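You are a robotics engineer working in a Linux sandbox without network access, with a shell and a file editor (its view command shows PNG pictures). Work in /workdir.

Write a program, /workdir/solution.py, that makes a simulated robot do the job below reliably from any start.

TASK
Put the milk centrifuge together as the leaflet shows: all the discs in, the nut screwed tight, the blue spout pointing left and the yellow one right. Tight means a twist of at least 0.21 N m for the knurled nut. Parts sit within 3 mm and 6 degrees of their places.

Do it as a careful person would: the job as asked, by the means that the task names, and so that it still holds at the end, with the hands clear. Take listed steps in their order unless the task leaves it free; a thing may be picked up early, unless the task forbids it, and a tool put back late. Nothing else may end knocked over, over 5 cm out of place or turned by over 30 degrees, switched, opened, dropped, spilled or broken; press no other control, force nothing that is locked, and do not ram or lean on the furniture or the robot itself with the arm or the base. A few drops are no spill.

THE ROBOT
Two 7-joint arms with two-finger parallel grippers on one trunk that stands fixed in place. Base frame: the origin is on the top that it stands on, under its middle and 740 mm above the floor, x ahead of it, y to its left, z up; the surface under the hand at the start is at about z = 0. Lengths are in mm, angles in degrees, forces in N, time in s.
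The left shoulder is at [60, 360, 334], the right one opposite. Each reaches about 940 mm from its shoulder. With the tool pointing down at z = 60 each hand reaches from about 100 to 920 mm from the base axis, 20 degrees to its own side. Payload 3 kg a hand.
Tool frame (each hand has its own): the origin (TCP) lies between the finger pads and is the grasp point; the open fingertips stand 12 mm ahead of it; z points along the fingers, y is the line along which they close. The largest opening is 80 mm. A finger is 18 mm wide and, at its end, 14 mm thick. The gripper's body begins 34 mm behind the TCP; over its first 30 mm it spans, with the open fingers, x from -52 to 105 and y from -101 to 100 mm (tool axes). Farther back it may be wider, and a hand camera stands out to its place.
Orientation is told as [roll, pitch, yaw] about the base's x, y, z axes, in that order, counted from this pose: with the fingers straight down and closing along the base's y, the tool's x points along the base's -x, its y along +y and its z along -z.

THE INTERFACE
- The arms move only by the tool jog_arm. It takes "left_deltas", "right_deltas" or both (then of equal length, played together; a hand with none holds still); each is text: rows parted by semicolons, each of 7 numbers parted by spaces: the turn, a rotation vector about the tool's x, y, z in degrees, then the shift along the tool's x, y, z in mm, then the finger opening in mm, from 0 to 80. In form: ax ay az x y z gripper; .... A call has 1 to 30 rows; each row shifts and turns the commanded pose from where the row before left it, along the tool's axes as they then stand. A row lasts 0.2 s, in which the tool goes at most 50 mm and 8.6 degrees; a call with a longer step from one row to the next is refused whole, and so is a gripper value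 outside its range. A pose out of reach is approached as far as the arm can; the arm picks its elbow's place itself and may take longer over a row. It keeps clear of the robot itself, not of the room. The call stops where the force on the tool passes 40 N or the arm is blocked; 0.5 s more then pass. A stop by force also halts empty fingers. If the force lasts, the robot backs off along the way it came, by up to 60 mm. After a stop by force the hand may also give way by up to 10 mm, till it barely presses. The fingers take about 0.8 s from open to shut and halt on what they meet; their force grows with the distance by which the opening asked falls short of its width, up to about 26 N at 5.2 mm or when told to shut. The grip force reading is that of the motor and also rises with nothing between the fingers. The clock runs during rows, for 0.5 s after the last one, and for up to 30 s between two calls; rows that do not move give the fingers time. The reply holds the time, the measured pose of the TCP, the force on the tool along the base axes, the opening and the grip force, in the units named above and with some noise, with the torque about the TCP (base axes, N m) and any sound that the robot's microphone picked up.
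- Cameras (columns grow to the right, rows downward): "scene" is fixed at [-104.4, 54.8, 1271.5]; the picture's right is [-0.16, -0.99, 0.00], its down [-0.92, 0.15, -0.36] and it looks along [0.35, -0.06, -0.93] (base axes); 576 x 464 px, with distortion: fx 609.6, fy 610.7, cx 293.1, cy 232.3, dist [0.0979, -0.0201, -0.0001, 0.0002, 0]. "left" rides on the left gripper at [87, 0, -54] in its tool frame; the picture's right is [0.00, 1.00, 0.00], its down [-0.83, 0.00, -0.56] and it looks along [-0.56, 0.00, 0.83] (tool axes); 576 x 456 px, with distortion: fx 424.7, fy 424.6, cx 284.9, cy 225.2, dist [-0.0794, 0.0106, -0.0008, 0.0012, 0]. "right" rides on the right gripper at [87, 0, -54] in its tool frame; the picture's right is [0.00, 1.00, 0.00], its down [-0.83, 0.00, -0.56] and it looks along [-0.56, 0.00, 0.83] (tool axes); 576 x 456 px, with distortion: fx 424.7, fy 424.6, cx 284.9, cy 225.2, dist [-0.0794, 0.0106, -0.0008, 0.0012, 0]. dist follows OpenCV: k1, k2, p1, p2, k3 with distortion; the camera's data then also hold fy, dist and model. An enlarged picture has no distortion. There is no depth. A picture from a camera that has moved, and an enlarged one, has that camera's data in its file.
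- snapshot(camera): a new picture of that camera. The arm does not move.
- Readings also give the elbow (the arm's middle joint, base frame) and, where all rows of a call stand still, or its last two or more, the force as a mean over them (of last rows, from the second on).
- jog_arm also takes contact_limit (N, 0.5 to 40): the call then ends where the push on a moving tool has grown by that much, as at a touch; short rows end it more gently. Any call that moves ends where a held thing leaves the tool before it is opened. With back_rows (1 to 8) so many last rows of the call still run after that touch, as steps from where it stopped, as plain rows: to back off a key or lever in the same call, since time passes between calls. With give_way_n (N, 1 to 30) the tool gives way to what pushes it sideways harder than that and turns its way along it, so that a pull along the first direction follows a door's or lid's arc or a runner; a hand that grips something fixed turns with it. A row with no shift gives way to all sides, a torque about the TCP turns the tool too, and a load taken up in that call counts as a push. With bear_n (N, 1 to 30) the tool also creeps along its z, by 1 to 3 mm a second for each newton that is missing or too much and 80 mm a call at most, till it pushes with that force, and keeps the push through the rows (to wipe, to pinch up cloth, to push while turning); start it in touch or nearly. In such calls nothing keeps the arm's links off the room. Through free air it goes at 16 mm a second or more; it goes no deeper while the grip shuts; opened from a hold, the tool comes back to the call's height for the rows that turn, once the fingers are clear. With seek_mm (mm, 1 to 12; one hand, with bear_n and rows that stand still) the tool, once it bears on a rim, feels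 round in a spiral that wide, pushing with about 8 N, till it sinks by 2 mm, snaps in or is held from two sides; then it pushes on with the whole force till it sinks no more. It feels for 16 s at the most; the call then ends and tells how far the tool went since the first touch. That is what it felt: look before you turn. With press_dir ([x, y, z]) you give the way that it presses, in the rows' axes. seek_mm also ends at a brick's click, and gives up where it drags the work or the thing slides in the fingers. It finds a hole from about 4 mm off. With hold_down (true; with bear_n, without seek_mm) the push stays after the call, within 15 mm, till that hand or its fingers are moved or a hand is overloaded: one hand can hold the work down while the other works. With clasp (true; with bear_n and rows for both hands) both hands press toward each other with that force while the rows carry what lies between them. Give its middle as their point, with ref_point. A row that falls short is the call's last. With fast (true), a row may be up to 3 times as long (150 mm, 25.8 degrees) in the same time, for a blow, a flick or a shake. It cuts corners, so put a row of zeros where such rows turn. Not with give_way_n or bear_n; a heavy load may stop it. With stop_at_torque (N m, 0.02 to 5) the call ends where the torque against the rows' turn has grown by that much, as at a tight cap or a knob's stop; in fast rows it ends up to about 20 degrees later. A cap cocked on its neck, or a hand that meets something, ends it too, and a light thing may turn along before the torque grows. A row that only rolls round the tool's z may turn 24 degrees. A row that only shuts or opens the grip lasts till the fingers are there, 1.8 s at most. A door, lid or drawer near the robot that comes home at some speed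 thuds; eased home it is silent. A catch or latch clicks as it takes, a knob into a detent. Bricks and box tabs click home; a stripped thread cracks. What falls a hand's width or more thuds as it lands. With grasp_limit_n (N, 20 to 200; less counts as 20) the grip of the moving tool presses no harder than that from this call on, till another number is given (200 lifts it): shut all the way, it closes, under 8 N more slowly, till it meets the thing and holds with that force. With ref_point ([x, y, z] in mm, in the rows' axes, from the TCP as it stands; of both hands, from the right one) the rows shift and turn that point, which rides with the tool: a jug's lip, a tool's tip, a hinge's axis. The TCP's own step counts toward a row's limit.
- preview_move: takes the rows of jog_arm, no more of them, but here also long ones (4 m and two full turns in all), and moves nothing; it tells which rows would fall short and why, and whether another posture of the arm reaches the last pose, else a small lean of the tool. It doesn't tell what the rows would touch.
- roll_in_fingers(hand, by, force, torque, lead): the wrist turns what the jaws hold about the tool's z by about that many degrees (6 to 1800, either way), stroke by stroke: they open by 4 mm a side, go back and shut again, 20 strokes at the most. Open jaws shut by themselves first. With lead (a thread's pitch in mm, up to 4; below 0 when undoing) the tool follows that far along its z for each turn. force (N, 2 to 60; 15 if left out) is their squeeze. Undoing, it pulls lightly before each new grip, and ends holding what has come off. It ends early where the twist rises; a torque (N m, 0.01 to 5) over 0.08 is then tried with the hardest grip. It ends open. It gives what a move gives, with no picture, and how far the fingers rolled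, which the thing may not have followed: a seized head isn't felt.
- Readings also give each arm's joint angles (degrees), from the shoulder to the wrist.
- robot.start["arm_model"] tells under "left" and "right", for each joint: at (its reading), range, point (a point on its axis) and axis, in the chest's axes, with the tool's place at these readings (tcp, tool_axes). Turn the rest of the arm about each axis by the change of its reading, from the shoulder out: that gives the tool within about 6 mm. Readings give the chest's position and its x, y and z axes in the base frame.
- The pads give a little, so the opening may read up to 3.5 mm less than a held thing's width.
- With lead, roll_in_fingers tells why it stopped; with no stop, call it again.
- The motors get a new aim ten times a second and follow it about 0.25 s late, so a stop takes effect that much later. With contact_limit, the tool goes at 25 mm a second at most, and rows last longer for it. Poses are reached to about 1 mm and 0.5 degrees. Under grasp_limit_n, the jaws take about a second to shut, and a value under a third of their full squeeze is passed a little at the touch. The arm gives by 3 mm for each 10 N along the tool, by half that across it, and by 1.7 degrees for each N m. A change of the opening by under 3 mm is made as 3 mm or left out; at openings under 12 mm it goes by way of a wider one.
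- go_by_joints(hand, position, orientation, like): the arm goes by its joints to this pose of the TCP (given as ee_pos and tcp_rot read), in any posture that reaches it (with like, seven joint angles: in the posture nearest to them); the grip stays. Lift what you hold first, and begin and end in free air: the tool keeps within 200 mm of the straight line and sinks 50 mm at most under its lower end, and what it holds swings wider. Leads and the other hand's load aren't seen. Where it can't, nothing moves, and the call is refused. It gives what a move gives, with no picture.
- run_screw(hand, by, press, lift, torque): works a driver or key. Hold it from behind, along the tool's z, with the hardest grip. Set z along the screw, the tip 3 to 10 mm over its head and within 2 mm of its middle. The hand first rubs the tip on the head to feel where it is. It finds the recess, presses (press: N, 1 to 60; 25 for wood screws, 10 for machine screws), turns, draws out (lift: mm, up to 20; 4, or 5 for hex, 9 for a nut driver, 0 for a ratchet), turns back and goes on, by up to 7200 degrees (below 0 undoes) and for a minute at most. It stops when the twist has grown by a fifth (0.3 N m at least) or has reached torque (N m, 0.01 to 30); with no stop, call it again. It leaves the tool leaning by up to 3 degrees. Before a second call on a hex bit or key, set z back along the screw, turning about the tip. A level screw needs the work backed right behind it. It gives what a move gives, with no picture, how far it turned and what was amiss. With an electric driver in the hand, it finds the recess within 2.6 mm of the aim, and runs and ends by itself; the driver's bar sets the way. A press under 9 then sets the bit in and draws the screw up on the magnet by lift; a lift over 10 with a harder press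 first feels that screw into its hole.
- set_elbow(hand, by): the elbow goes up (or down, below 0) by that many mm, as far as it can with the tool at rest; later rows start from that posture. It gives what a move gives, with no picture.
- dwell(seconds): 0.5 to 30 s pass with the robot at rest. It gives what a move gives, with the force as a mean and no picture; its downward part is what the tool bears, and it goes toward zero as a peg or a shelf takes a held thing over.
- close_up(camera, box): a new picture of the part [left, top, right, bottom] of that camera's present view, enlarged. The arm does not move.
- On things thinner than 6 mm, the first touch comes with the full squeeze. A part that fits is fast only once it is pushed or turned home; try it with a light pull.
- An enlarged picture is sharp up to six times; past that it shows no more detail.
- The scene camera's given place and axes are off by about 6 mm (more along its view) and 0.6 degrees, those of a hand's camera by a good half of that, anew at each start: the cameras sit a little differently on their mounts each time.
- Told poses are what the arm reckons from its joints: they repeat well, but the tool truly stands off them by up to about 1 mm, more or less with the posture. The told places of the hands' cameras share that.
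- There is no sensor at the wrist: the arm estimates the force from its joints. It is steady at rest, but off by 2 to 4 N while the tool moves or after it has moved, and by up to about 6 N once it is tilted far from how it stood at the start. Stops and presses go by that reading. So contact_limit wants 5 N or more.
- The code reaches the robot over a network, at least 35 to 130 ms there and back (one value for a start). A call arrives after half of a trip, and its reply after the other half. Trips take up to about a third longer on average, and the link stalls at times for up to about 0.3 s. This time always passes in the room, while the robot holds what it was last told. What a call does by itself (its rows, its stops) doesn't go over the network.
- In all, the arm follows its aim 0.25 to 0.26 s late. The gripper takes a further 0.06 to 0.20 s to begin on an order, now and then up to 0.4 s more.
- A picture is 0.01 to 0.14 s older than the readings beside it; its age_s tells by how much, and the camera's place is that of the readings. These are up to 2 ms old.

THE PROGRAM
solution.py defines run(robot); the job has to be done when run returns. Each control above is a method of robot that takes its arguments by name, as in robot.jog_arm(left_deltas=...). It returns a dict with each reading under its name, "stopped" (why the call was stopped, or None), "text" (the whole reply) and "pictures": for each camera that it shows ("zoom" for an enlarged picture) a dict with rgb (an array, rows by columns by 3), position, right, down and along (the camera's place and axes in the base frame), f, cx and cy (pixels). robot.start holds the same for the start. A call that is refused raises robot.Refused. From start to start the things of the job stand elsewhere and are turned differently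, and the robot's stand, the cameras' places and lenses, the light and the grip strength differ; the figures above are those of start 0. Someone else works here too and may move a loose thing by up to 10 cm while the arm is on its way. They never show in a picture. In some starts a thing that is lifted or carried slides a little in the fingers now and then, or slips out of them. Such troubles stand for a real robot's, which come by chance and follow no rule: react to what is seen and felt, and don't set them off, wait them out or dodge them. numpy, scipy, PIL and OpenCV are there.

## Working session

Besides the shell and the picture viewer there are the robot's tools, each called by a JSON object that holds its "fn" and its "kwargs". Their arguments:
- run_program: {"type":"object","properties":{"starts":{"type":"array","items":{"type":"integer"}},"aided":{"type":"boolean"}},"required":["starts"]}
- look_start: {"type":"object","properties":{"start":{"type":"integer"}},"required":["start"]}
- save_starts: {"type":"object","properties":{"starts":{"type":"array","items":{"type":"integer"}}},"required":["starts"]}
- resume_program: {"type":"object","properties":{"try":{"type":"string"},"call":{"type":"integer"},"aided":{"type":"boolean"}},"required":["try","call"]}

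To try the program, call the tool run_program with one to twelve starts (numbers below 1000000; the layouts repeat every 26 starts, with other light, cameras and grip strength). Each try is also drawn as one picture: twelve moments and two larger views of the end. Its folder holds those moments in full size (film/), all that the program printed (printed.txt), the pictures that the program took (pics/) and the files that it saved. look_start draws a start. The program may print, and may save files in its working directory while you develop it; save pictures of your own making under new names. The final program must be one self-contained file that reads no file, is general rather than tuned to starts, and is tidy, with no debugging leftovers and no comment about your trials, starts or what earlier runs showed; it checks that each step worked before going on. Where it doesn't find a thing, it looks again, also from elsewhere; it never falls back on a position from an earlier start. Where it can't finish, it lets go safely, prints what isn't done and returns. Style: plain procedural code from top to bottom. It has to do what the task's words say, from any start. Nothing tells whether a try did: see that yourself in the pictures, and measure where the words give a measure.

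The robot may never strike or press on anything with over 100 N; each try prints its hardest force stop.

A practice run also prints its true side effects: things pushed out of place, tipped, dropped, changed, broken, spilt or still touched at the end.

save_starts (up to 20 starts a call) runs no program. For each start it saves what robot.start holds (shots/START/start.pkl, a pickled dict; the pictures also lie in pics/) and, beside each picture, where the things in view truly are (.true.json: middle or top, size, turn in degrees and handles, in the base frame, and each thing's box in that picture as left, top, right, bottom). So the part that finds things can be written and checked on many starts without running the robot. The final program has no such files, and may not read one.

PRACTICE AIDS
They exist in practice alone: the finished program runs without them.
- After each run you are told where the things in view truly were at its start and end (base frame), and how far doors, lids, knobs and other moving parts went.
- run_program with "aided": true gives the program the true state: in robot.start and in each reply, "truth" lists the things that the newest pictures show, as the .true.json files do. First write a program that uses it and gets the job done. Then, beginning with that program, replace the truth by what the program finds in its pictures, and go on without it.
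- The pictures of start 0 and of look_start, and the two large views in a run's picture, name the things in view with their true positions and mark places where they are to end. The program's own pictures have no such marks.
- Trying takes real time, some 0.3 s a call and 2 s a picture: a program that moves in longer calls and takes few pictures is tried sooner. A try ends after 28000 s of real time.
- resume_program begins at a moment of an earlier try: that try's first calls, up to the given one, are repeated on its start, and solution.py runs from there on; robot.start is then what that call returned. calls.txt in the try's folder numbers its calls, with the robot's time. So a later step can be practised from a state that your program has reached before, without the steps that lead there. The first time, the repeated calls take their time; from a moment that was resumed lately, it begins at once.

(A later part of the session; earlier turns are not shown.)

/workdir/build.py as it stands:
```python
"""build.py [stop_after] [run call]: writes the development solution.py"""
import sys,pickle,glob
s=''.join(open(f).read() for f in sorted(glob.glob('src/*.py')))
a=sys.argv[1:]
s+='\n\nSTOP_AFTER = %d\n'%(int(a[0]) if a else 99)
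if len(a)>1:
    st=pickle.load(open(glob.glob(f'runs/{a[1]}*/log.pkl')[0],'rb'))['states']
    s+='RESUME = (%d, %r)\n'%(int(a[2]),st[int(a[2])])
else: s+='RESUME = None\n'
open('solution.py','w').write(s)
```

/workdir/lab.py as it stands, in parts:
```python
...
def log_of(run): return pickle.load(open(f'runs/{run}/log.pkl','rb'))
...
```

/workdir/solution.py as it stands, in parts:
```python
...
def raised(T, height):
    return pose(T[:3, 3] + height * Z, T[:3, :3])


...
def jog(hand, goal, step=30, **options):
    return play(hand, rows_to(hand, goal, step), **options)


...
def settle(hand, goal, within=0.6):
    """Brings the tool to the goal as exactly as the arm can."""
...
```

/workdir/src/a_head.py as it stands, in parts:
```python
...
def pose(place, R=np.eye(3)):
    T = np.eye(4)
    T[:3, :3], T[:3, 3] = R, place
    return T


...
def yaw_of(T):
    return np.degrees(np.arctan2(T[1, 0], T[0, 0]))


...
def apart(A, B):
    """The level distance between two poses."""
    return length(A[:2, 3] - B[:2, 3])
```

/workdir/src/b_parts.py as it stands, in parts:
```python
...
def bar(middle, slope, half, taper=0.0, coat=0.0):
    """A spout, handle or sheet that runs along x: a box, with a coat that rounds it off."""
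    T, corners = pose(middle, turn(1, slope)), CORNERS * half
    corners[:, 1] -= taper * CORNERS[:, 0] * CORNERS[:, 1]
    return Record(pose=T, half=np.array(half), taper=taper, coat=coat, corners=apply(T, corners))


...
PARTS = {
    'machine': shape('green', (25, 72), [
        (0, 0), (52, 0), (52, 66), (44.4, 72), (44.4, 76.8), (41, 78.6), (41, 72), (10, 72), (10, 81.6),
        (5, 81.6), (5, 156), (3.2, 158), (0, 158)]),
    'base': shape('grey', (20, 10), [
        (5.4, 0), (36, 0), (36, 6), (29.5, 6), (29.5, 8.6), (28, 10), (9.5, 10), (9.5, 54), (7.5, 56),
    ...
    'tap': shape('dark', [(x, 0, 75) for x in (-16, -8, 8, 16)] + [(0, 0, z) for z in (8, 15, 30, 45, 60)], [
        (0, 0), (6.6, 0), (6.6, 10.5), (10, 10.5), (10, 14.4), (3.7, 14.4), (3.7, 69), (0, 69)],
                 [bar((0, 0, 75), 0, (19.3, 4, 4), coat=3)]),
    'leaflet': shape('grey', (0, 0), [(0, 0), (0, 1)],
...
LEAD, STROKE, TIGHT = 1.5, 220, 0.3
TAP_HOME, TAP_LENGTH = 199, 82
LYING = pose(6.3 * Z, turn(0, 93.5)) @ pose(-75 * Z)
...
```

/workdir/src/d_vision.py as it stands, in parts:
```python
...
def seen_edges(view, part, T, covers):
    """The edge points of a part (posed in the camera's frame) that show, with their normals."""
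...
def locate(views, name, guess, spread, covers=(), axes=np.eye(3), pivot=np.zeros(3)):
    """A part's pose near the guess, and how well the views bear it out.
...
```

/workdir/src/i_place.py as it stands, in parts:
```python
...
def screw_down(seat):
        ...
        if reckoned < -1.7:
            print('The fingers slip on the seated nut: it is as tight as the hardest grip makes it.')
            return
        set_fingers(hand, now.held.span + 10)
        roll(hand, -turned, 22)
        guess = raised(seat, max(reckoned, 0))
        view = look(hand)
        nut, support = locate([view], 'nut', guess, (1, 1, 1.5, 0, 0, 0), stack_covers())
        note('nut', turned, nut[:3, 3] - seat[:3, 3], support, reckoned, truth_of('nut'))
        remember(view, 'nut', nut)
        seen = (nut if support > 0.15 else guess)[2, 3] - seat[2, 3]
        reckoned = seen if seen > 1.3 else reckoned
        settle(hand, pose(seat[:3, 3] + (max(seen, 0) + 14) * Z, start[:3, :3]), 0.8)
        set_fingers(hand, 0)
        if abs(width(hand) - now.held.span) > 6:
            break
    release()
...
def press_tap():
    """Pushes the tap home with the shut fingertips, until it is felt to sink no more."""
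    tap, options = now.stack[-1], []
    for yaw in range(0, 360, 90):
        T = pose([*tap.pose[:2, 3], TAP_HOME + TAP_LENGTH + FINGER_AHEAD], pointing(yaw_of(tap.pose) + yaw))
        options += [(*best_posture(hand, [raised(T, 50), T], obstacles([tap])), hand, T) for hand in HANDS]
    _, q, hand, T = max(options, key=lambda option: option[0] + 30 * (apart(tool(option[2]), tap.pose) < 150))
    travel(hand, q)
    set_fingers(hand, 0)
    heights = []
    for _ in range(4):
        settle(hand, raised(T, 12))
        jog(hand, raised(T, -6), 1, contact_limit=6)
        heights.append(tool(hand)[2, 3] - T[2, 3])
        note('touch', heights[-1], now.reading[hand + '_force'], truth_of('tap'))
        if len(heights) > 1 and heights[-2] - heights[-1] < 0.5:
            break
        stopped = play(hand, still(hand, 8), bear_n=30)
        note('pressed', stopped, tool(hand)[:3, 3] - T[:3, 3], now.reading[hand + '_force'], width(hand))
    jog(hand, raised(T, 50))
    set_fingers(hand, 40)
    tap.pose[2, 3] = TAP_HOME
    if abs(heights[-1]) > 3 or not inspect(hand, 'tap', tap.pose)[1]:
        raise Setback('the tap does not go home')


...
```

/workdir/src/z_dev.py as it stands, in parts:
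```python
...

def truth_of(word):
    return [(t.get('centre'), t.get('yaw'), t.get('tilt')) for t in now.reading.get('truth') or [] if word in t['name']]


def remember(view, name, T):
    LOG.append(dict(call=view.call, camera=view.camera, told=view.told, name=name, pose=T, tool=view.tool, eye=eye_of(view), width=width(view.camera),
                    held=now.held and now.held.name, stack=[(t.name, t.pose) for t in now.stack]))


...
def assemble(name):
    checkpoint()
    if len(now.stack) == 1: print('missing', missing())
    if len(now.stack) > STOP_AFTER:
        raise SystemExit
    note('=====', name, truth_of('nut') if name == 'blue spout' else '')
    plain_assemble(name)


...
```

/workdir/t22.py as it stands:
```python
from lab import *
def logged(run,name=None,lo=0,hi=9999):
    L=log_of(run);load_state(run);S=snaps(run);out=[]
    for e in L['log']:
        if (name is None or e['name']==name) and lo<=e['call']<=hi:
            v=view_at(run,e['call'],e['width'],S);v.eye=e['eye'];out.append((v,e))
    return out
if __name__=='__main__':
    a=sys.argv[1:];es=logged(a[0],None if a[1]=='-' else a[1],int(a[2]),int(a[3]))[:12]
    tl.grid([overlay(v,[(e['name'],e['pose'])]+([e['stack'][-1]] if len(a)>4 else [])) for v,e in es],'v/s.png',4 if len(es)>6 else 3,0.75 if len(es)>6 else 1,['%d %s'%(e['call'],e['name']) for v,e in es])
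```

```bash
cd /workdir && python3 - <<'E'
p='src/b_parts.py';s=open(p).read()
s=s.replace("TAP_HOME, TAP_LENGTH = 199, 82","TAP_HOME, TAP_LENGTH = 196, 82")
s=s.replace("(3.7, 69), (0, 69)],","(3.7, 68), (0, 68)],").replace("[bar((0, 0, 75), 0, (19.3, 4, 4), coat=3)]","[bar((0, 0, 74), 0, (18.9, 3.7, 4), coat=3)]")
open(p,'w').write(s)
p='src/i_place.py';s=open(p).read()
s=s.replace("settle(hand, raised(T, 12))\n        jog(hand, raised(T, -6), 1","settle(hand, raised(T, heights[-1] + 4 if heights else 15))\n        jog(hand, raised(T, -6), 1")
s=s.replace(", reckoned, truth_of('nut'))",", reckoned)").replace(", truth_of('tap'))",")")
open(p,'w').write(s)
p='src/z_dev.py';s=open(p).read()
a=s.index('def truth_of');b=s.index('def remember');s=s[:a]+s[b:]
s=s.replace(", truth_of('nut') if name == 'blue spout' else '')",")")
open(p,'w').write(s)
E
python3 build.py && python3 -c "import ast;ast.parse(open('solution.py').read())" && cat > sm.sh <<'E'
#!/bin/bash
# short account of a run
grep -E "SETBACK|WRONG|SOUND|firm|aside|refused|end gaps|make room|moved|search|tipped|touch|pressed|calibrated|STOPPED|Traceback|Error" runs/$1/notes.txt | grep -v "torque grew" | cut -c1-${2:-150}
E
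chmod +x sm.sh
```

```text
(no output)
```

{"fn": "run_program", "kwargs": {"starts": [11,12,10]}}

```text
start 11: the program ran to its end; ended at 1073 s after 800 calls; force stops 0; side effects: none; picture: runs/022_start11/film.png
truly, at the start (base frame, mm): bowl base middle [424.0, 50.0, 28.0], turned 77.0 degrees; rubber ring middle [519.0, 527.0, 4.0], turned 16.0 degrees; feed cone middle [553.0, 129.0, 24.0], turned 66.0 degrees; cone disc middle [264.0, 481.0, 25.0], turned -87.0 degrees; cone disc middle [268.0, 399.0, 25.0], turned -87.0 degrees; cone disc middle [272.0, 317.0, 25.0], turned -87.0 degrees; cone disc middle [299.0, 194.0, 14.0], turned -166.0 degrees; cone disc middle [346.0, 485.0, 25.0], turned -87.0 degrees; cone disc middle [350.0, 403.0, 25.0], turned -87.0 degrees; cone disc middle [353.0, 321.0, 25.0], turned -87.0 degrees; brass top disc middle [448.0, 167.0, 11.0], turned -88.0 degrees; bowl hood middle [533.0, 398.0, 26.0], turned 58.0 degrees; skim milk spout middle [248.0, -54.0, 26.0], turned -45.0 degrees; cream spout middle [231.0, -258.0, 19.0], turned -76.0 degrees; float chamber middle [408.0, -107.0, 21.0], turned -88.0 degrees; red float middle [610.0, -249.0, 8.0], turned -79.0 degrees
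truly, at the end (base frame, mm): skim milk spout middle [310.0, 129.0, 98.0], turned -90.0 degrees; cream spout middle [308.0, 73.0, 137.0], turned -91.0 degrees; float chamber middle [308.0, 100.0, 171.0], turned -117.0 degrees; milk bowl middle [308.0, 99.0, 222.0], turned 93.0 degrees; tap plug middle [309.0, 99.0, 237.0], turned 89.0 degrees
missing []

start 12: the program ran to its end; ended at 1185 s after 896 calls; force stops 1, the hardest at 49 N; side effects: none; picture: runs/022_start12/film.png
truly, at the start (base frame, mm): bowl base middle [499.0, 147.0, 28.0], turned -173.0 degrees; rubber ring middle [580.0, 295.0, 4.0], turned 167.0 degrees; feed cone middle [541.0, -190.0, 24.0], turned 31.0 degrees; cone disc middle [232.0, 214.0, 7.0], turned -92.0 degrees; cone disc middle [206.0, 100.0, 7.0], turned -53.0 degrees; cone disc middle [299.0, 49.0, 25.0], turned -90.0 degrees; cone disc middle [299.0, -33.0, 25.0], turned -90.0 degrees; cone disc middle [381.0, 213.0, 25.0], turned -90.0 degrees; cone disc middle [381.0, 131.0, 25.0], turned -90.0 degrees; cone disc middle [381.0, 49.0, 25.0], turned -90.0 degrees; brass top disc middle [381.0, -33.0, 29.0], turned -90.0 degrees; bowl hood middle [596.0, 168.0, 26.0], turned -3.0 degrees; skim milk spout middle [269.0, -379.0, 26.0], turned 128.0 degrees; cream spout middle [148.0, -546.0, 19.0], turned 177.0 degrees; float chamber middle [480.0, -302.0, 21.0], turned -173.0 degrees; red float middle [487.0, -597.0, 8.0], turned -177.0 degrees
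truly, at the end (base frame, mm): skim milk spout middle [310.0, -172.0, 98.0], turned -90.0 degrees; cream spout middle [313.0, -227.0, 137.0], turned -88.0 degrees; float chamber middle [312.0, -199.0, 171.0], turned -175.0 degrees; red float middle [313.0, -199.0, 177.0], turned -148.0 degrees; milk bowl middle [638.0, -533.0, 36.0], turned -79.0 degrees; tap plug middle [383.0, -108.0, 9.0], turned 66.0 degrees
missing []
621|810|1282 SETBACK the chamber is not where it was
692|899|1396 WRONG
698|906|1414 SOUND stops so far: 1, the hardest at 49 N
698|906|1414 SETBACK the fingers do not get down to the float
699|908|1418 SOUND stops so far: 1, the hardest at 49 N
700|910|1419 SOUND stops so far: 1, the hardest at 49 N
702|912|1421 SOUND stops so far: 1, the hardest at 49 N
704|914|1424 SOUND stops so far: 1, the hardest at 49 N
Not done (the float is not to be found): float, tank, tap, pressing the tap home

start 10: the program ran to its end; ended at 1010 s after 772 calls; force stops 0; side effects: none; picture: runs/022_start10/film.png
truly, at the start (base frame, mm): bowl base middle [549.0, -37.0, 28.0], turned 104.0 degrees; rubber ring middle [253.0, 348.0, 4.0], turned -62.0 degrees; feed cone middle [618.0, 160.0, 24.0], turned 76.0 degrees; cone disc middle [324.0, 218.0, 25.0], turned -86.0 degrees; cone disc middle [211.0, 81.0, 7.0], turned -75.0 degrees; cone disc middle [337.0, 55.0, 25.0], turned -86.0 degrees; cone disc middle [293.0, -37.0, 12.0], turned -98.0 degrees; cone disc middle [406.0, 225.0, 25.0], turned -86.0 degrees; cone disc middle [413.0, 143.0, 25.0], turned -86.0 degrees; cone disc middle [419.0, 61.0, 25.0], turned -86.0 degrees; brass top disc middle [408.0, -146.0, 11.0], turned 132.0 degrees; bowl hood middle [599.0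, 64.0, 26.0], turned 95.0 degrees; skim milk spout middle [283.0, -387.0, 26.0], turned 114.0 degrees; cream spout middle [104.0, -523.0, 19.0], turned -84.0 degrees; float chamber middle [443.0, -292.0, 21.0], turned 159.0 degrees; red float middle [272.0, -592.0, 8.0], turned -118.0 degrees
truly, at the end (base frame, mm): skim milk spout middle [310.0, -172.0, 98.0], turned -89.0 degrees; milk bowl middle [309.0, -197.0, 222.0], turned -64.0 degrees; tap plug middle [309.0, -197.0, 237.0], turned 91.0 degrees
missing []
Not done (the left hand does not get where it should): pressing the tap home
```

```bash
cd /workdir; awk '/===== blue/{f=1} f' runs/022_start12/notes.txt | grep -v "stops so far" | grep -v "   level \[ *[0-9][0-9][0-9]" | cut -c1-150 | head -100
```

```text
540|693|1142 ===== blue spout
542|698|1147    review yellow spout 0.48 0.66
542|698|1147    review blue spout 0.52 0.62
542|698|1147 plan blue spout right [  30.7   13.1  -54.3  153.7 -149.7  -21.3    1. ] pitch 0 span 21 64.75 84.46
548|707|1154 measured blue spout [ 251.4 -355.8    0.4] [0.8 1.  0.4] tilt 0.25 0.47
550|708|1155 measured blue spout [ 251.  -355.2   -1.3] [-0.2  0.5 -1.3] tilt 0.76 0.54
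553|714|1158    lower  -0.16
553|714|1158 down [ 0.2  0.  -0.2] [0.4, 0.0, 0.1]
554|715|1160 shut 20.70 34.80 [0.1, 0.1, -0.1]
555|715|1160 gripped [-84.2   1.5  26.9] [-0.7 -0.3 -0. ] 0.55 free [-0.7  0.8  1.5] [-0.3  0.4 -0.4] 0.60
558|718|1165 in hand blue spout same 0.67 slid 0.71 [-0.8  0.5  1.5] [-0.3  0.4 -0.3] 20.70
558|718|1165 place blue spout [ 107.5  -54.8  -66.9  158.   -55.5   65.4 -184. ] 36.51
559|720|1167 refused right [  37.9   -5.1  -59.9  148.  -142.9  -21.3   -1.6] [ 70.5 -27.7 -59.9 148.7 -94.   19.4 -82.6]
564|728|1179 in hand blue spout same 0.68 slid 0.73 [-0.8  0.8  1.8] [-0.2  0.6 -0.4] 20.70
566|730|1182 in hand blue spout same 0.64 slid 0.69 [0.3 1.2 1.2] [-0.6  0.7 -0.6] 20.70
566|730|1182 under [  0.3   0.1 148. ] 0.00
572|737|1192    lower stopped in row 4 (right hand): the force on the tool changed 1.96
572|737|1192 lowered [-0.  0.  0.] home 0.00 [0.8, -0.1, 0.8]
576|741|1196 seated blue spout [-0.3 -0.1 -0.2] tilt 0.21 yaw -0.02 0.46
576|741|1196    level [-0.3 -0.2  0. ] 0.47
576|741|1196 RIGHT
576|741|1196 ===== yellow spout
579|750|1205    review yellow spout 0.49 0.63
579|750|1205 plan yellow spout right [  -2.3   13.5  -58.1  152.2 -150.   -23.4 -159. ] pitch 0 span 3.40 61.97 99
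585|758|1212 measured yellow spout [ 176.3 -547.9   -0.2] [ 0.9 -0.1 -0.2] tilt 0.33 0.52
587|759|1214 measured yellow spout [ 176.3 -547.9   -0. ] [0.1 0.1 0.2] tilt 0.29 0.50
590|764|1217    lower  -0.39
590|764|1217 down [ 0.  -0.1 -0.4] [0.5, 0.7, -1.3]
591|766|1219 shut 3.00 34.70 [0.7, 0.8, -1.3]
592|766|1220 gripped [ -0.7 -46.2  35. ] [ 0.5 -1.   0. ] 0.46 free [ 0.1  0.  -0.1] [0.  0.1 0. ] 0.47
595|769|1225 in hand yellow spout same 0.54 slid 0.55 [-0.2 -0.2  0.1] [ 0.1 -0.1 -0.1] 3.00
595|769|1225 place yellow spout [-18.4 -53.1  60.8 160.9  50.7  63.8  16. ] 33.74
599|781|1245 in hand yellow spout same 0.51 slid 0.52 [ 0.  -0.1 -0.1] [ 0.1 -0.   0. ] 3.00
601|782|1249 in hand yellow spout same 0.50 slid 0.56 [-0.1 -0.1  1.1] [-0.3  0.6 -0.2] 3.00
601|782|1249 under [ 0.9  0.7 72.2] 0.26
606|788|1258    lower stopped in row 5 (right hand): the force on the tool changed 2.45
606|788|1258 lowered [-0.3 -0.   0. ] home 0.00 [0.3, -0.5, 1.7]
610|792|1263 seated yellow spout [-0.7 -0.1 -0.1] tilt 0.34 yaw 0.41 0.49
610|792|1263    level [-0.6 -0.2 -0.1] 0.46
610|792|1263 RIGHT
610|792|1263 ===== chamber
615|803|1275    review chamber 0.32 0.89
615|803|1275 plan chamber left [ 61.   57.1  -0.   63.7   0.   59.2 -14. ] pitch 0 span 3.40 96.60 54.19
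619|809|1280 measured chamber [ 479.5 -302.4    0.1] [ 0.9 -0.9  0.1] tilt 0.16 0.45
621|810|1282 measured chamber [ 479.5 -302.6    0.2] [-0.1 -0.1  0.2] tilt 0.49 0.02
621|810|1282 SETBACK the chamber is not where it was
626|820|1292 search [ 479.5 -302.5] ['chamber'] [('chamber', array([ 426.7, -346.1,    0. ]), 0.48)]
630|828|1301    review chamber 0.33 0.94
630|828|1301 plan chamber left [65.7 62.3  0.3 54.  -0.3 63.6 -9. ] pitch 0 span 3.40 96.07 53.91
634|833|1306 measured chamber [ 427.5 -346.8    0.3] [ 0.7 -0.7  0.3] tilt 0.13 0.45
636|834|1307 measured chamber [ 427.3 -346.4    0.3] [-0.2  0.4  0.2] tilt 0.02 0.44
639|838|1310    lower  0.68
639|838|1310 down [0.2 0.1 0.7] [-1.1, 0.2, 1.3]
640|840|1312 shut 2.10 34.80 [-1.0, 0.2, 1.4]
641|840|1313 gripped [-1.7 46.1 39.5] [-0.3 -1.5  0.2] 0.41 free [ 0.2 -0.  -0.6] [-0.1 -0.2 -0. ] 0.42
644|843|1318 in hand chamber same 0.41 slid 0.41 [ 0.  -0.1 -0.1] [ 0.1 -0.1  0. ] 2.10
644|843|1318 place chamber [ 66.7  16.3   3.7 112.4  -1.2  51.7  -4. ] 54.33
648|849|1328 in hand chamber same 0.43 slid 0.44 [ 0.1 -0.1  0. ] [0.2 0.  0. ] 2.10
650|850|1331 in hand chamber same 0.41 slid 0.42 [ 0.2 -0.2 -0.1] [ 0.1  0.1 -0. ] 2.10
650|850|1331 under [ -1.7  -0.6 117.9] 0.50
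653|855|1340    lower stopped in row 5 (left hand): the force on the tool changed  2.69
653|855|1340 lowered [ 0.7 -0.1  0.1] home 0.00 [-0.7, -0.2, 2.0]
657|860|1345 seated chamber [1.1 0.3 0.3] tilt 0.18 yaw -0.00 0.46
657|860|1345    level [1.1 0.2 0.1] 0.45
657|860|1345 RIGHT
657|860|1345 ===== float
661|868|1352    review float 0.36 0.32
661|868|1352    review tank 0.48 1.02
661|868|1352 plan float right [-29.2  17.2   0.1 139.7  -0.1  23.2 -14. ] pitch 0 span 50 83.09 50.85
665|872|1356 measured float [ 486.5 -596.3    0.2] [0.9 0.3 0.2] tilt 0.09 0.52
667|874|1358 measured float [ 486.6 -596.3   -0.3] [ 0.1 -0.  -0.3] tilt 0.11 0.54
670|877|1360    lower  0.10
670|877|1360 down [-0.1  0.8  0.1] [-0.9, 1.5, 0.4]
671|879|1362 shut 47.90 35.50 [-0.9, 1.5, 0.5]
672|879|1363 gripped [-0.2  0.3 19.4] [ 0.1  0.9 -0.2] 0.60 free [-0.  0.  0.] [-0.   0.1  0. ] 0.61
675|882|1367 in hand float same 0.54 slid 0.55 [-0.1  0.1  0.1] [-0.2  0.1 -0. ] 47.90
675|882|1367 place float [-16.4 -59.3  53.3 165.7  47.6  68.6 -19. ] 22.09
678|886|1373 in hand float same 0.50 slid 0.56 [-0.4  0.   0.4] [ 0.1  0.1 -0. ] 47.90
680|887|1376 in hand float same 0.51 slid 0.52 [ 0.1 -0.  -0. ] [ 0.2  0.2 -0. ] 47.90
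680|887|1376 under [  2.2   1.4 149.7] 0.48
686|894|1388    lower stopped in row 4 (right hand): the force on the tool changed 2.81
686|894|1388 lowered [0.6 0.3 0.3] home 0.00 [2.1, 0.7, 0.6]
690|898|1394 seated float [3.3 1.5 0.8] tilt 0.57 yaw 0.00 0.46
690|898|1394    level [3.5 1.7 0.2] 0.43
692|899|1396 seated float [3.1 1.5 0.9] tilt 0.37 yaw -0.00 0.44
692|899|1396    level [3.4 1.7 0.1] 0.43
692|899|1396 WRONG
698|906|1414 STOPPED jog_arm stopped in row 2 (right hand): the force on the tool passed its limit at 49 N (the readings are from after the
698|906|1414    lower stopped in row 2 (right hand): the force on the tool passed  16.88
698|906|1414 down [ 1.1  0.2 16.9] [-0.4, -0.9, 6.8]
698|906|1414 SETBACK the fingers do not get down to the float
701|910|1420 search [ 309.9 -200. ] ['float'] []
703|912|1422 search [ 439.9 -200. ] ['float'] []
705|914|1425 search [309.9 -70. ] ['float'] []
707|916|1428 search [ 179.9 -200. ] ['float'] []
709|919|1430 search [ 309.9 -330. ] ['float'] []
711|921|1433 search [ 250. -680.] ['float'] []
713|925|1436 search [ 520. -680.] ['float'] []
715|928|1440 search [ 250. -440.] ['float'] []
717|931|1443 search [ 520. -440.] ['float'] []
```

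View /workdir/runs/022_start12/film.png

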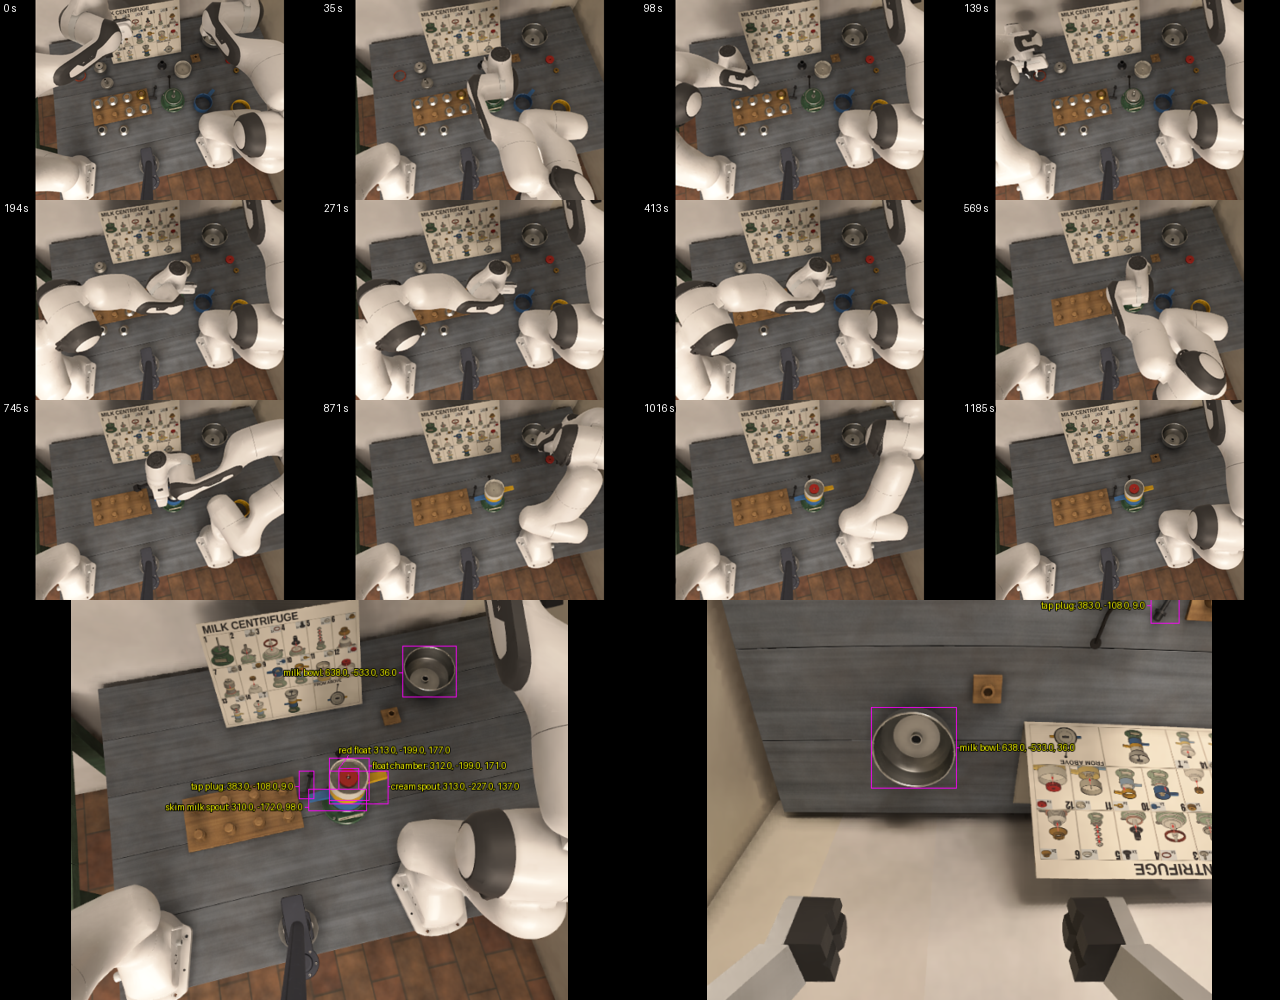

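```bash
cd /workdir && for r in 020_start0 020_start4 021_start1 022_start11 022_start12 022_start10; do echo "== $r"; grep calibrated runs/$r/notes.txt | awk '{print $3, $(NF-1), $NF}' | tr '\n' ' '; echo; awk '/ plan /{h=($4=="left"||$4=="right")?$4:$5} /=====/{n=$3} / under /{sub(/.*under /,"");gsub(/ +/," ");u=$0} /   level \[ *-?[0-9]\.[0-9]? /{l=$0;sub(/.*level /,"",l);gsub(/ +/," ",l)} /RIGHT/{printf "%s:%s %s | %s\n", n, substr(h,1,1), u, l}' runs/$r/notes.txt | grep -v "^disc" | paste - - ; done
```

```text
== 020_start0
left 309.9 -100.3] right -100. ] 
base:l [0. 0.1 0. ] 0.42 | [-0.5 -0.2 -0.1] 0.42	ring:l [-1. -0.1 81.7] 0.34 | [-0.4 0.8 -0. ] 0.40
cone:l [-0.1 0.7 87.5] 0.34 | [ 0.1 -0.6 -0. ] 0.40	brass:l [ 0.5 0.7 116. ] 0.53 | [ 0.5 -0.5 -0.3] 0.43
hood:l [ 0.5 0.5 119.3] 0.52 | [ 0.4 0.2 -0.3] 0.48	nut:r [ 0.5 0.3 95.3] 0.45 | [ 0.2 -0.7 -0. ] 0.40
blue:l [ 0.2 -0.7 148. ] 0.00 | [ 0.3 -1.2 -0. ] 0.49	yellow:r [-0.5 -0.4 72. ] 0.33 | [-0.2 -0. -0. ] 0.51
chamber:r [ -0.3 0.6 118. ] 0.42 | [ 0.2 -0.3 0.1] 0.51	float:r [ -0. 0. 150.1] 0.47 | [-0.5 -0.2 0.2] 0.50
tank:r [ -0.5 -0.2 168.2] 0.00 | [-0.2 -0.2 0.3] 0.55	
== 020_start4
left [310.3 -49.8] right [310.3 -49.9] 
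base:l [-0.1 0. 0. ] 0.39 | [ 0.2 -0.1 -0.2] 0.44	ring:l [-0.2 0.4 81.7] 0.40 | [-1.3 1.3 0.1] 0.41
cone:l [-1.3 1. 87.7] 0.35 | [ 1. 0.2 -0.1] 0.39	brass:r [ 0.6 0.3 116.2] 0.50 | [ 0.3 -0.5 -0.3] 0.40
hood:l [ 0.3 -0.8 119.3] 0.45 | [-0.2 -0.1 -0.3] 0.44	nut:r [-0.7 -0.3 95.6] 0.49 | [0.1 0. 0.1] 0.33
blue:l [ 0.1 0. 148.1] 0.00 | [ 1.1 -0.9 -0.1] 0.45	yellow:l [ 0.4 -1. 71.9] 0.35 | [ 0.9 0.1 -0.4] 0.51
chamber:r [ 1.2 1.9 117.6] 0.30 | [ 0.3 1. -0. ] 0.49	float:r [ 1.3 0.7 150.1] 0.45 | [2. 1.3 0.2] 0.49
tank:r [ 2. 1.3 168.2] 0.00 | [ 0. -0. 0.2] 0.49	tap:r [ 0.5 0.6 186.3] 0.04 | [ 0.4 0.4 -0.1] 0.48
== 021_start1
left [310. -99.9] right [310.1 -99.9] 
base:l [ 0.1 0.1 -0. ] 0.41 | [ 0.3 0.2 -0.1] 0.36	ring:l [-0.3 0. 81.7] 0.34 | [-1.3 0.9 0. ] 0.51
cone:l [-0.4 0.8 87.6] 0.38 | [ 0.3 0.2 -0. ] 0.28	brass:l [ -0.1 -0.1 116.1] 0.52 | [ 0.5 -0. -0.2] 0.38
hood:l [ 0.7 -0.2 119.3] 0.33 | [ 0.4 0.2 -0.1] 0.48	nut:r [ 0.4 0.7 95.7] 0.45 | [ 0.5 -0.2 0. ] 0.31
blue:l [ 0.5 -0.2 148. ] 0.00 | [ 0.1 -0.2 -0. ] 0.45	yellow:r [ 0.5 0.7 72. ] 0.49 | [ 0.4 0.2 -0. ] 0.45
chamber:l [ 0.6 -0.9 117.9] 0.49 | [ 0.5 -0.1 -0.2] 0.43	float:l [ 0.8 -0.2 150. ] 0.46 | [ 1.7 -0.4 0. ] 0.39
tank:r [ 1.7 -0.4 168. ] 0.00 | [0.1 0. 0.1] 0.48	tap:r [ -1.7 0.3 185.9] 0.38 | [-1. 0.3 -0. ] 0.44
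== 022_start11
left [310.1 100.1] right 100. ] 
base:r [ 0.1 -0.1 0. ] 0.41 | [ 0.2 0.2 -0.2] 0.46	ring:l [ 1. 0.7 81.4] 0.44 | [ 0. -0.8 -0.1] 0.45
cone:r [-0.4 -0.6 87.3] 0.40 | [ 0.7 0.4 -0.1] 0.38	brass:r [ -0.5 -0.3 116.2] 0.58 | [-0.3 -0.3 -0.3] 0.53
hood:l [ 0.4 -0.8 119.2] 0.45 | [ 0.5 0.2 -0.1] 0.48	nut:r [-0.1 0.4 95.5] 0.46 | [0.6 0. 0.1] 0.39
blue:r [ 0.6 0. 148.1] 0.00 | [0.2 0.1 0. ] 0.52	yellow:l [ 1.7 0.1 72. ] 0.35 | [-0.2 0.2 -0. ] 0.50
chamber:l [ -0.1 0.3 117.8] 0.47 | [-0.8 0. 0.3] 0.52	float:r [ -0.3 0.6 150.5] 0.45 | [-0.4 1.6 0.4] 0.43
tank:r [ -0.4 1.6 168.4] 0.00 | [0.3 0.3 0.3] 0.54	tap:r [ -0.7 -0.2 186.2] 0.43 | [-0.3 -0.4 0.1] 0.59
== 022_start12
left 309.6 -199.9] right -200. ] 
base:l [-0.1 -0. 0. ] 0.34 | [-0.3 0.5 -0.1] 0.36	ring:l [-0.5 0. 81.7] 0.46 | [-1.9 -0.2 -0. ] 0.46
cone:l [-1.7 -0.1 87.5] 0.36 | [ 0.4 0.3 -0.1] 0.26	brass:l [ 0.5 -0.4 116.1] 0.50 | [-0.3 0.5 -0.2] 0.32
hood:l [ 0.2 1.1 117.9] 0.35 | [-0.3 0.2 -0.1] 0.42	nut:r [-0.1 0.8 95.5] 0.50 | [0.3 0.1 0. ] 0.32
blue:r [ 0.3 0.1 148. ] 0.00 | [-0.3 -0.2 0. ] 0.47	yellow:r [ 0.9 0.7 72.2] 0.26 | [-0.6 -0.2 -0.1] 0.46
chamber:l [ -1.7 -0.6 117.9] 0.50 | [1.1 0.2 0.1] 0.45	
== 022_start10
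left 310.1 -199.7] right -200. ] 
base:l [0. 0.3 0.1] 0.41 | [-0.2 0.2 -0.1] 0.40	ring:r [-0.7 -0.8 81.5] 0.44 | [-1.3 -1.1 -0.1] 0.40
cone:l [-0.9 0.7 87.5] 0.37 | [ 0.2 0.3 -0.1] 0.35	brass:l [ -0.9 0.1 116.1] 0.54 | [ 0.3 -0.2 -0.2] 0.43
hood:l [ 0.3 -0.4 119.2] 0.39 | [ 0.2 0.7 -0.2] 0.50	nut:r [ 0.4 0.4 95.2] 0.45 | [ 0.6 -0.3 0. ] 0.39
blue:r [ 0.6 -0.3 148. ] 0.00 | [ 0.1 0.4 -0.1] 0.43	yellow:r [-0.5 -2.2 71.9] 0.57 | [ 1.5 0.6 -0.2] 0.53
chamber:l [ 2.3 -0.1 117.8] 0.51 | [ 0.2 0.1 -0. ] 0.44	float:r [ -0.7 1. 149.9] 0.52 | [-0.7 1.8 0.1] 0.51
tank:r [ -0.7 1.8 168.1] 0.00 | [-0.2 0.7 0. ] 0.54	tap:l [ -1.2 2. 185.7] 0.40 | [-1.1 1.2 -0. ] 0.50
```

```bash
cd /workdir && awk '/===== press/{f=1} f' runs/022_start10/notes.txt | cut -c1-150; tail -22 runs/022_start10/calls.txt | tr '\n' ';'; echo; ./sm.sh 022_start10; ./sm.sh 022_start11; ./sm.sh 022_start12 | head -20
```

```text
749|981|1464 ===== press
754|989|1473 touch 7.70 [0.7, -0.6, 2.0]
755|991|1483 pressed None [-0.  -0.8 -0.1] [-4.2, 5.8, 30.6] 0.00
760|998|1499 touch 0.10 [-1.1, -0.6, 0.7]
761|1000|1510 pressed None [-0.1 -0.9 -0.1] [-5.1, 5.0, 29.1] 0.00
747 980.0 s jog_arm;748 981.1 s jog_arm;749 981.2 s snapshot;750 982.4 s go_by_joints;751 983.8 s jog_arm;752 984.8 s jog_arm;753 985.7 s jog_arm;754 988.6 s jog_arm;755 990.9 s jog_arm;756 991.8 s jog_arm;757 992.6 s jog_arm;758 993.5 s jog_arm;759 994.3 s jog_arm;760 998.3 s jog_arm;761 1000.5 s jog_arm;762 1001.3 s jog_arm;763 1002.1 s jog_arm;764 1003.0 s jog_arm;765 1004.0 s jog_arm;766 1006.0 s jog_arm;767 1008.4 s go_by_joints;768 1009.9 s go_by_joints;
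13|19|18 calibrated left 4 [ 0.8 -0.3 -1.9 -0.4  0.1 -0.   0.7 -0.3] 0.39 [ 310.1 -199.7]
30|44|42 calibrated right 4 [-2.5  0.5 -5.7  0.1  0.2 -0.1 -0.3 -0.9] 0.42 [ 309.9 -200. ]
528|703|969    firm at 53.70 [0.06, -0.02, 0.12]
535|713|1050    firm at 22.90 [0.23, 0.1, 0.18]
542|721|1118    firm at 19.90 [0.05, 0.12, 0.01]
568|758|1176 refused right [  28.4  -14.1  -78.6  140.4 -106.1   -8.6   -2.5] [  99.1  -46.1  -62.4  149.9  -59.9   62.5 -141.3]
568|758|1176 refused right [  28.4  -14.1  -78.6  140.4 -106.1   -8.6   -2.5] [ 63.8 -30.1 -70.5 145.1 -83.   26.9 -71.9]
667|885|1340 refused right [ -13.2    2.3  -31.8  140.1 -131.7   -6.7  -33.9] [-17.5 -31.6  13.  152.5 -39.3  33.9 -66.5]
667|885|1340 refused right [ -13.2    2.3  -31.8  140.1 -131.7   -6.7  -33.9] [-15.3 -14.6  -9.4 146.3 -85.5  13.6 -50.2]
754|989|1473 touch 7.70 [0.7, -0.6, 2.0]
755|991|1483 pressed None [-0.  -0.8 -0.1] [-4.2, 5.8, 30.6] 0.00
760|998|1499 touch 0.10 [-1.1, -0.6, 0.7]
761|1000|1510 pressed None [-0.1 -0.9 -0.1] [-5.1, 5.0, 29.1] 0.00
17|29|27 calibrated left 4 [-1.6 -2.1  8.2 -0.4  0.4 -0.1  0.9 -0.7] 0.41 [310.1 100.1]
34|56|51 calibrated right 4 [ 4.7 -0.8  9.6 -0.1  0.1 -0.2 -1.2  1.9] 0.42 [309.1 100. ]
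42|68|119 make room disc -20.24
60|118|161 aside disc [ 380. -260.    0.] -60.00 86.76
60|118|161    end gaps [ 43.3  -0.   41.2 158.6  58.4  60.4]
242|345|433 refused left [  67.4   15.8 -107.9  155.7 -151.4  -32.8  -21.1] [ 26.8 -12.4 -20.9 157.1 -51.4   9.6 -12.6]
243|348|437 refused left [  50.7    2.9  -67.8  155.6 -103.   -12.9  -14.7] [ 26.8 -12.4 -20.9 157.1 -51.4   9.6 -12.6]
313|437|544 refused left [-42.5  16.6  41.3 145.2 153.1 -24.6  -7.5] [-28.5 -12.4  54.  151.8 101.2  14.2   1.8]
345|479|603 refused left [   0.4   13.2  -34.1  132.  -139.6  -17.1  -31.6] [ -6.8 -13.6  16.  145.2 -45.5  17.6 -32.8]
345|479|603 refused left [   0.4   13.2  -34.1  132.  -139.6  -17.1  -31.6] [ -3.2  -0.2  -9.1 138.6 -92.5   0.3 -32.2]
477|650|896 refused right [ -16.2   13.6  -14.7  162.3 -142.8   -5.7  -22.4] [  13.3   -2.5   -2.6  158.6 -132.2   -7.   -60.5]
479|654|900 refused right [  14.8   -2.5   -3.5  158.4 -133.6   -7.   -58.6] [  29.     7.4   32.6  131.6   -5.9   42.3 -129. ]
479|654|901 refused right [  14.8   -2.5   -3.5  158.4 -133.6   -7.   -58.6] [ 21.9   2.4  14.5 145.  -69.7  17.7 -93.8]
562|779|1135    firm at 44.40 [0.02, 0.27, 0.25]
569|788|1208    firm at 14.30 [-0.07, 0.17, 0.0]
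576|796|1289    firm at 15.80 [0.19, 0.03, 0.14]
777|1052|1645 touch 7.20 [1.8, -0.3, 1.8]
778|1054|1654 pressed None [ 0.8  1.2 -0.1] [-2.1, -5.5, 29.0] 0.00
782|1060|1667 touch 0.00 [0.7, 0.0, 1.3]
783|1062|1677 pressed None [0.5 0.  0. ] [-1.9, -6.5, 31.8] 0.00
788|1068|1696 touch 0.10 [0.6, 0.9, 0.9]
13|18|17 calibrated left 4 [-1.8  0.6 -6.7 -0.2  0.  -0.1 -0.6 -0. ] 0.37 [ 309.6 -199.9]
30|42|40 calibrated right 4 [ 1.3  0.6 -3.9 -0.2  0.1  0.  -0.3  0.5] 0.42 [ 309.9 -200. ]
317|402|507 refused left [  8.6   4.9  55.6 139.  141.7 -12.5  79.9] [ 64.8  14.3   6.2 110.4  11.5  45.2  71.4]
317|402|507 refused left [  8.6   4.9  55.6 139.  141.7 -12.5  79.9] [ 36.7   9.6  30.9 124.7  76.6  16.3  75.6]
351|444|554 refused left [  8.8  12.7  58.1 143.7 159.2 -31.4  54.3] [ 37.7  15.3  28.7 127.8  79.6   9.3  60.1]
352|446|557 refused left [ 24.4  13.8  41.9 135.4 121.4 -10.7  55.1] [ 37.7  15.3  28.7 127.8  79.6   9.3  60.1]
520|670|947    firm at 201.70 [-0.27, 0.12, -0.15]
528|681|1031    firm at 14.30 [0.0, 0.06, -0.42]
535|688|1096    firm at 1.30 [-0.15, -0.08, -0.34]
559|720|1167 refused right [  37.9   -5.1  -59.9  148.  -142.9  -21.3   -1.6] [ 70.5 -27.7 -59.9 148.7 -94.   19.4 -82.6]
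621|810|1282 SETBACK the chamber is not where it was
626|820|1292 search [ 479.5 -302.5] ['chamber'] [('chamber', array([ 426.7, -346.1,    0. ]), 0.48)]
692|899|1396 WRONG
698|906|1414 STOPPED jog_arm stopped in row 2 (right hand): the force on the tool passed its limit at 49 N (the readings are from after the
698|906|1414 SOUND stops so far: 1, the hardest at 49 N
698|906|1414 SETBACK the fingers do not get down to the float
699|908|1418 SOUND stops so far: 1, the hardest at 49 N
700|910|1419 SOUND stops so far: 1, the hardest at 49 N
701|910|1420 search [ 309.9 -200. ] ['float'] []
702|912|1421 SOUND stops so far: 1, the hardest at 49 N
```

```bash
cd /workdir && cat > t34.py <<'E'
from t22 import *
for run in sys.argv[1:]:
    L=log_of(run);first=[e['call'] for e in L['log'] if len(e['stack'])==14][0]
    print('==',run)
    for v,e in logged(run,None,first,9999):
        M=e['stack'][0][1]
        if apart(e['pose'],M)>6 or e['pose'][2,3]>e['stack'][-1][1][2,3]+75 and e['name']!='blue spout' or (e['name']=='blue spout' and e['pose'][2,3]>110): continue
        st=[s for s in e['stack'] if s[0] in ('machine','blue spout','yellow spout','chamber','tank')]+[(e['name'],e['pose'])]
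        out=''
        for k,(n,T) in enumerate(st):
            G=T if k==len(st)-1 else pose([*M[:2,3],T[2,3]],T[:3,:3])
            cov=[(PARTS[m],U) for j,(m,U) in enumerate(st) if j!=k]
            T2,s=locate([v],n,G,(1.5,1.5,0,0,0,1 if 'spout' in n else 0),cov)
            cnt=len(seen_edges(v,PARTS[n],np.linalg.inv(v.eye)@T2,cov)[0])
            out+=' | %s %4.1f %4.1f %.2f n%3d'%(n[:3],*(T2-M)[:2,3],s,cnt)
        print(e['call'],v.camera[0],'H' if e['held'] else '-','%4.0f'%yaw_of(v.tool),out)
E
python3 t34.py 022_start10 022_start12 022_start11
```

```text
== 022_start10
576 r H   90  | mac  1.8  0.1 0.14 n 48 | blu -0.8 -0.7 0.70 n 17
585 r -   90  | mac -0.6 -3.2 0.12 n159 | blu  0.1  0.6 0.46 n114
609 r H   91  | mac -0.0  0.8 0.13 n195 | blu -0.4 -2.2 0.55 n 85 | yel -1.4 -0.5 0.59 n172
617 r -   91  | mac -0.0  0.8 0.34 n139 | blu -0.0  2.5 0.52 n 71 | yel  1.5  0.6 0.56 n331
638 l H  150  | mac  1.9 -1.3 0.34 n 67 | blu  1.0  0.5 0.40 n150 | yel  2.4 -0.4 0.55 n113 | cha -0.3  0.0 0.39 n 98
640 l H  150  | mac  1.8 -1.6 0.31 n 67 | blu  1.0  0.6 0.40 n151 | yel  2.3 -0.1 0.53 n 96 | cha  0.4  0.6 0.40 n 98
647 l -  150  | mac  2.0 -1.2 0.33 n 69 | blu  0.9  0.7 0.52 n154 | yel  0.8  0.7 0.48 n 78 | cha  0.1  0.2 0.46 n329
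672 r H  -90  | mac  0.1  2.7 0.36 n 80 | blu  0.5  1.4 0.69 n 49 | yel  0.1  1.6 0.52 n 49 | cha -0.5  0.9 0.40 n258 | flo -0.0 -0.0 0.58 n118
674 r H  -89  | mac -0.1  2.8 0.38 n 78 | blu  0.3  1.5 0.67 n 51 | yel -0.1  1.7 0.51 n 55 | cha -0.7  0.9 0.51 n205 | flo -0.1  0.9 0.53 n117
681 r -  -89  | mac  0.0  2.7 0.31 n 80 | blu  0.6  1.5 0.68 n 46 | yel  0.2  1.7 0.50 n 46 | cha -0.5  1.4 0.40 n326 | flo -0.6  1.8 0.53 n168
704 r H  -74  | mac -2.5  1.5 0.26 n103 | blu -0.1  1.5 0.49 n 63 | yel -0.5  1.5 0.42 n 67 | cha -1.4  1.5 0.55 n113 | tan -0.9  0.7 0.45 n154
706 r H  -74  | mac  2.1 -0.9 0.24 n104 | blu -0.4  1.5 0.53 n 46 | yel -1.0  1.3 0.44 n 62 | cha -1.7  1.3 0.75 n 34 | tan  0.3  0.0 0.51 n153
713 r -  -75  | mac -2.5  1.6 0.27 n 95 | blu -0.2  1.6 0.52 n 41 | yel -0.6  1.6 0.57 n 33 | cha -1.2  1.1 0.00 n  8 | tan -0.3  0.8 0.54 n330
739 l H   91  | mac  0.0  0.0 0.00 n  9 | blu  0.0  0.0 0.00 n  2 | yel  0.0  0.0 0.00 n  0 | cha  0.0  0.0 0.00 n  0 | tan -1.2  2.2 0.34 n293 | tap -0.1 -0.2 0.52 n 49
749 l -   91  | mac  0.0  0.0 0.00 n  0 | blu  0.0  0.0 0.00 n  0 | yel  0.0  0.0 0.00 n  0 | cha  0.0  0.0 0.00 n  0 | tan -1.3  2.7 0.38 n313 | tap -1.3  1.0 0.59 n 60
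== 022_start12
566 r H   89  | mac  3.1 -4.6 0.26 n 28 | blu  2.2 -1.1 0.69 n 17
576 r -   90  | mac -0.8 -3.0 0.12 n155 | blu -0.3 -0.1 0.48 n115
601 r H  164  | mac  0.5  0.4 0.18 n139 | blu  0.8  0.4 0.38 n195 | yel  0.3 -0.9 0.36 n 98
610 r -  164  | mac  0.6 -0.3 0.11 n237 | blu  0.4  0.1 0.47 n127 | yel -0.7 -0.1 0.44 n396
648 l H  105  | mac  3.3 -1.3 0.24 n 70 | blu -0.5 -0.4 0.38 n109 | yel -1.6 -0.8 0.53 n147 | cha -0.4  0.1 0.44 n106
650 l H  105  | mac  1.5 -2.4 0.31 n 75 | blu -0.5 -0.3 0.38 n112 | yel -1.7 -0.6 0.50 n122 | cha -0.6  0.4 0.42 n106
657 l -  105  | mac  1.8 -1.7 0.29 n 70 | blu -0.1  0.4 0.50 n 97 | yel  1.1  0.2 0.45 n 85 | cha  1.1  0.3 0.46 n325
678 r H -165  | mac  2.7  1.0 0.38 n 95 | blu  0.6  1.1 0.59 n 97 | yel  1.0  1.8 0.46 n113 | cha  2.0  1.4 0.46 n252 | flo  0.0  0.4 0.56 n114
680 r H -165  | mac  2.7  0.9 0.40 n 96 | blu  0.7  0.9 0.56 n 95 | yel  1.1  1.6 0.45 n 99 | cha  2.1  1.3 0.39 n207 | flo  0.5 -0.7 0.52 n112
690 r - -165  | mac  2.7  0.8 0.36 n 95 | blu  0.7  0.9 0.55 n 91 | yel  1.8  1.8 0.51 n102 | cha  3.2  1.7 0.50 n326 | flo  3.3  1.5 0.46 n168
692 r - -165  | mac  1.7  1.7 0.32 n 87 | blu  0.6  0.8 0.55 n 90 | yel  1.7  1.8 0.51 n102 | cha  2.9  1.7 0.43 n328 | flo  3.1  1.5 0.44 n168
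== 022_start11
604 r H   90  | mac  2.2 -3.1 0.21 n 31 | blu -0.2 -0.4 0.66 n 17
612 r -   90  | mac  1.9 -1.1 0.09 n153 | blu  0.3  0.8 0.52 n137
639 l H   75  | mac -2.0  0.9 0.16 n131 | blu  1.7  0.1 0.40 n138 | yel -0.4 -0.4 0.32 n 78
649 l -   75  | mac -2.6 -0.4 0.11 n216 | blu  0.9  0.2 0.43 n 96 | yel -0.2  0.4 0.46 n374
672 l H   45  | mac -3.3  0.6 0.37 n 97 | blu  1.2  0.4 0.53 n118 | yel -0.3  0.3 0.51 n181 | cha  0.3 -0.5 0.42 n 79
674 l H   45  | mac -0.8 -0.0 0.24 n100 | blu  1.2  0.5 0.52 n109 | yel -0.1  0.3 0.46 n115 | cha  0.3  0.5 0.43 n 81
681 l -   45  | mac -4.0  1.0 0.45 n 38 | blu  0.8  0.8 0.48 n120 | yel -0.5  0.8 0.49 n116 | cha -0.6  0.1 0.54 n310
702 r H  -90  | mac -0.6  1.5 0.28 n 76 | blu  0.7  1.5 0.59 n 40 | yel -0.2  1.5 0.54 n 41 | cha -0.3  0.8 0.45 n265 | flo -0.2  1.0 0.56 n 97
704 r H  -90  | mac  0.6  2.2 0.28 n 75 | blu  0.7  1.3 0.59 n 45 | yel -0.2  1.3 0.52 n 52 | cha -0.3  0.7 0.42 n167 | flo -0.4 -0.2 0.51 n 97
711 r -  -90  | mac -0.5  1.0 0.31 n 76 | blu  0.6  1.0 0.46 n 46 | yel -0.2  1.0 0.52 n 47 | cha -0.2  1.0 0.55 n327 | flo -0.5  1.3 0.52 n167
731 r H  -60  | mac -2.9  0.7 0.28 n 92 | blu -0.4  1.6 0.42 n106 | yel -1.5  1.5 0.61 n 67 | cha -1.5  1.5 0.57 n 95 | tan -0.0 -0.6 0.44 n152
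733 r H  -60  | mac -3.0  0.7 0.31 n 97 | blu -0.4  1.6 0.42 n 98 | yel -1.5  1.4 0.59 n 65 | cha -1.3  1.5 0.74 n 23 | tan  0.2  0.6 0.45 n152
743 r -  -60  | mac -2.9  0.4 0.37 n 66 | blu -0.6  1.2 0.62 n 38 | yel -1.5  1.3 0.74 n 16 | cha  0.0  0.0 0.00 n  0 | tan  0.2  0.3 0.57 n299
765 r H  -91  | mac  0.0  0.0 0.00 n  0 | blu  0.0  0.0 0.00 n  0 | yel  0.0  0.0 0.00 n  0 | cha  0.0  0.0 0.00 n  0 | tan -0.7 -0.3 0.40 n264 | tap -0.6 -0.6 0.56 n 49
773 r -  -91  | mac  0.0  0.0 0.00 n  0 | blu  0.0  0.0 0.00 n  0 | yel  0.0  0.0 0.00 n  0 | cha  0.0  0.0 0.00 n  0 | tan -0.9 -1.0 0.47 n294 | tap -0.6 -1.0 0.65 n 70
791 r -  -91  | mac  0.0  0.0 0.00 n  0 | blu  0.0  0.0 0.00 n  0 | yel  0.0  0.0 0.00 n  0 | cha  0.0  0.0 0.00 n  0 | tan -1.9 -1.5 0.47 n290 | tap -1.2 -0.1 0.61 n 65
```

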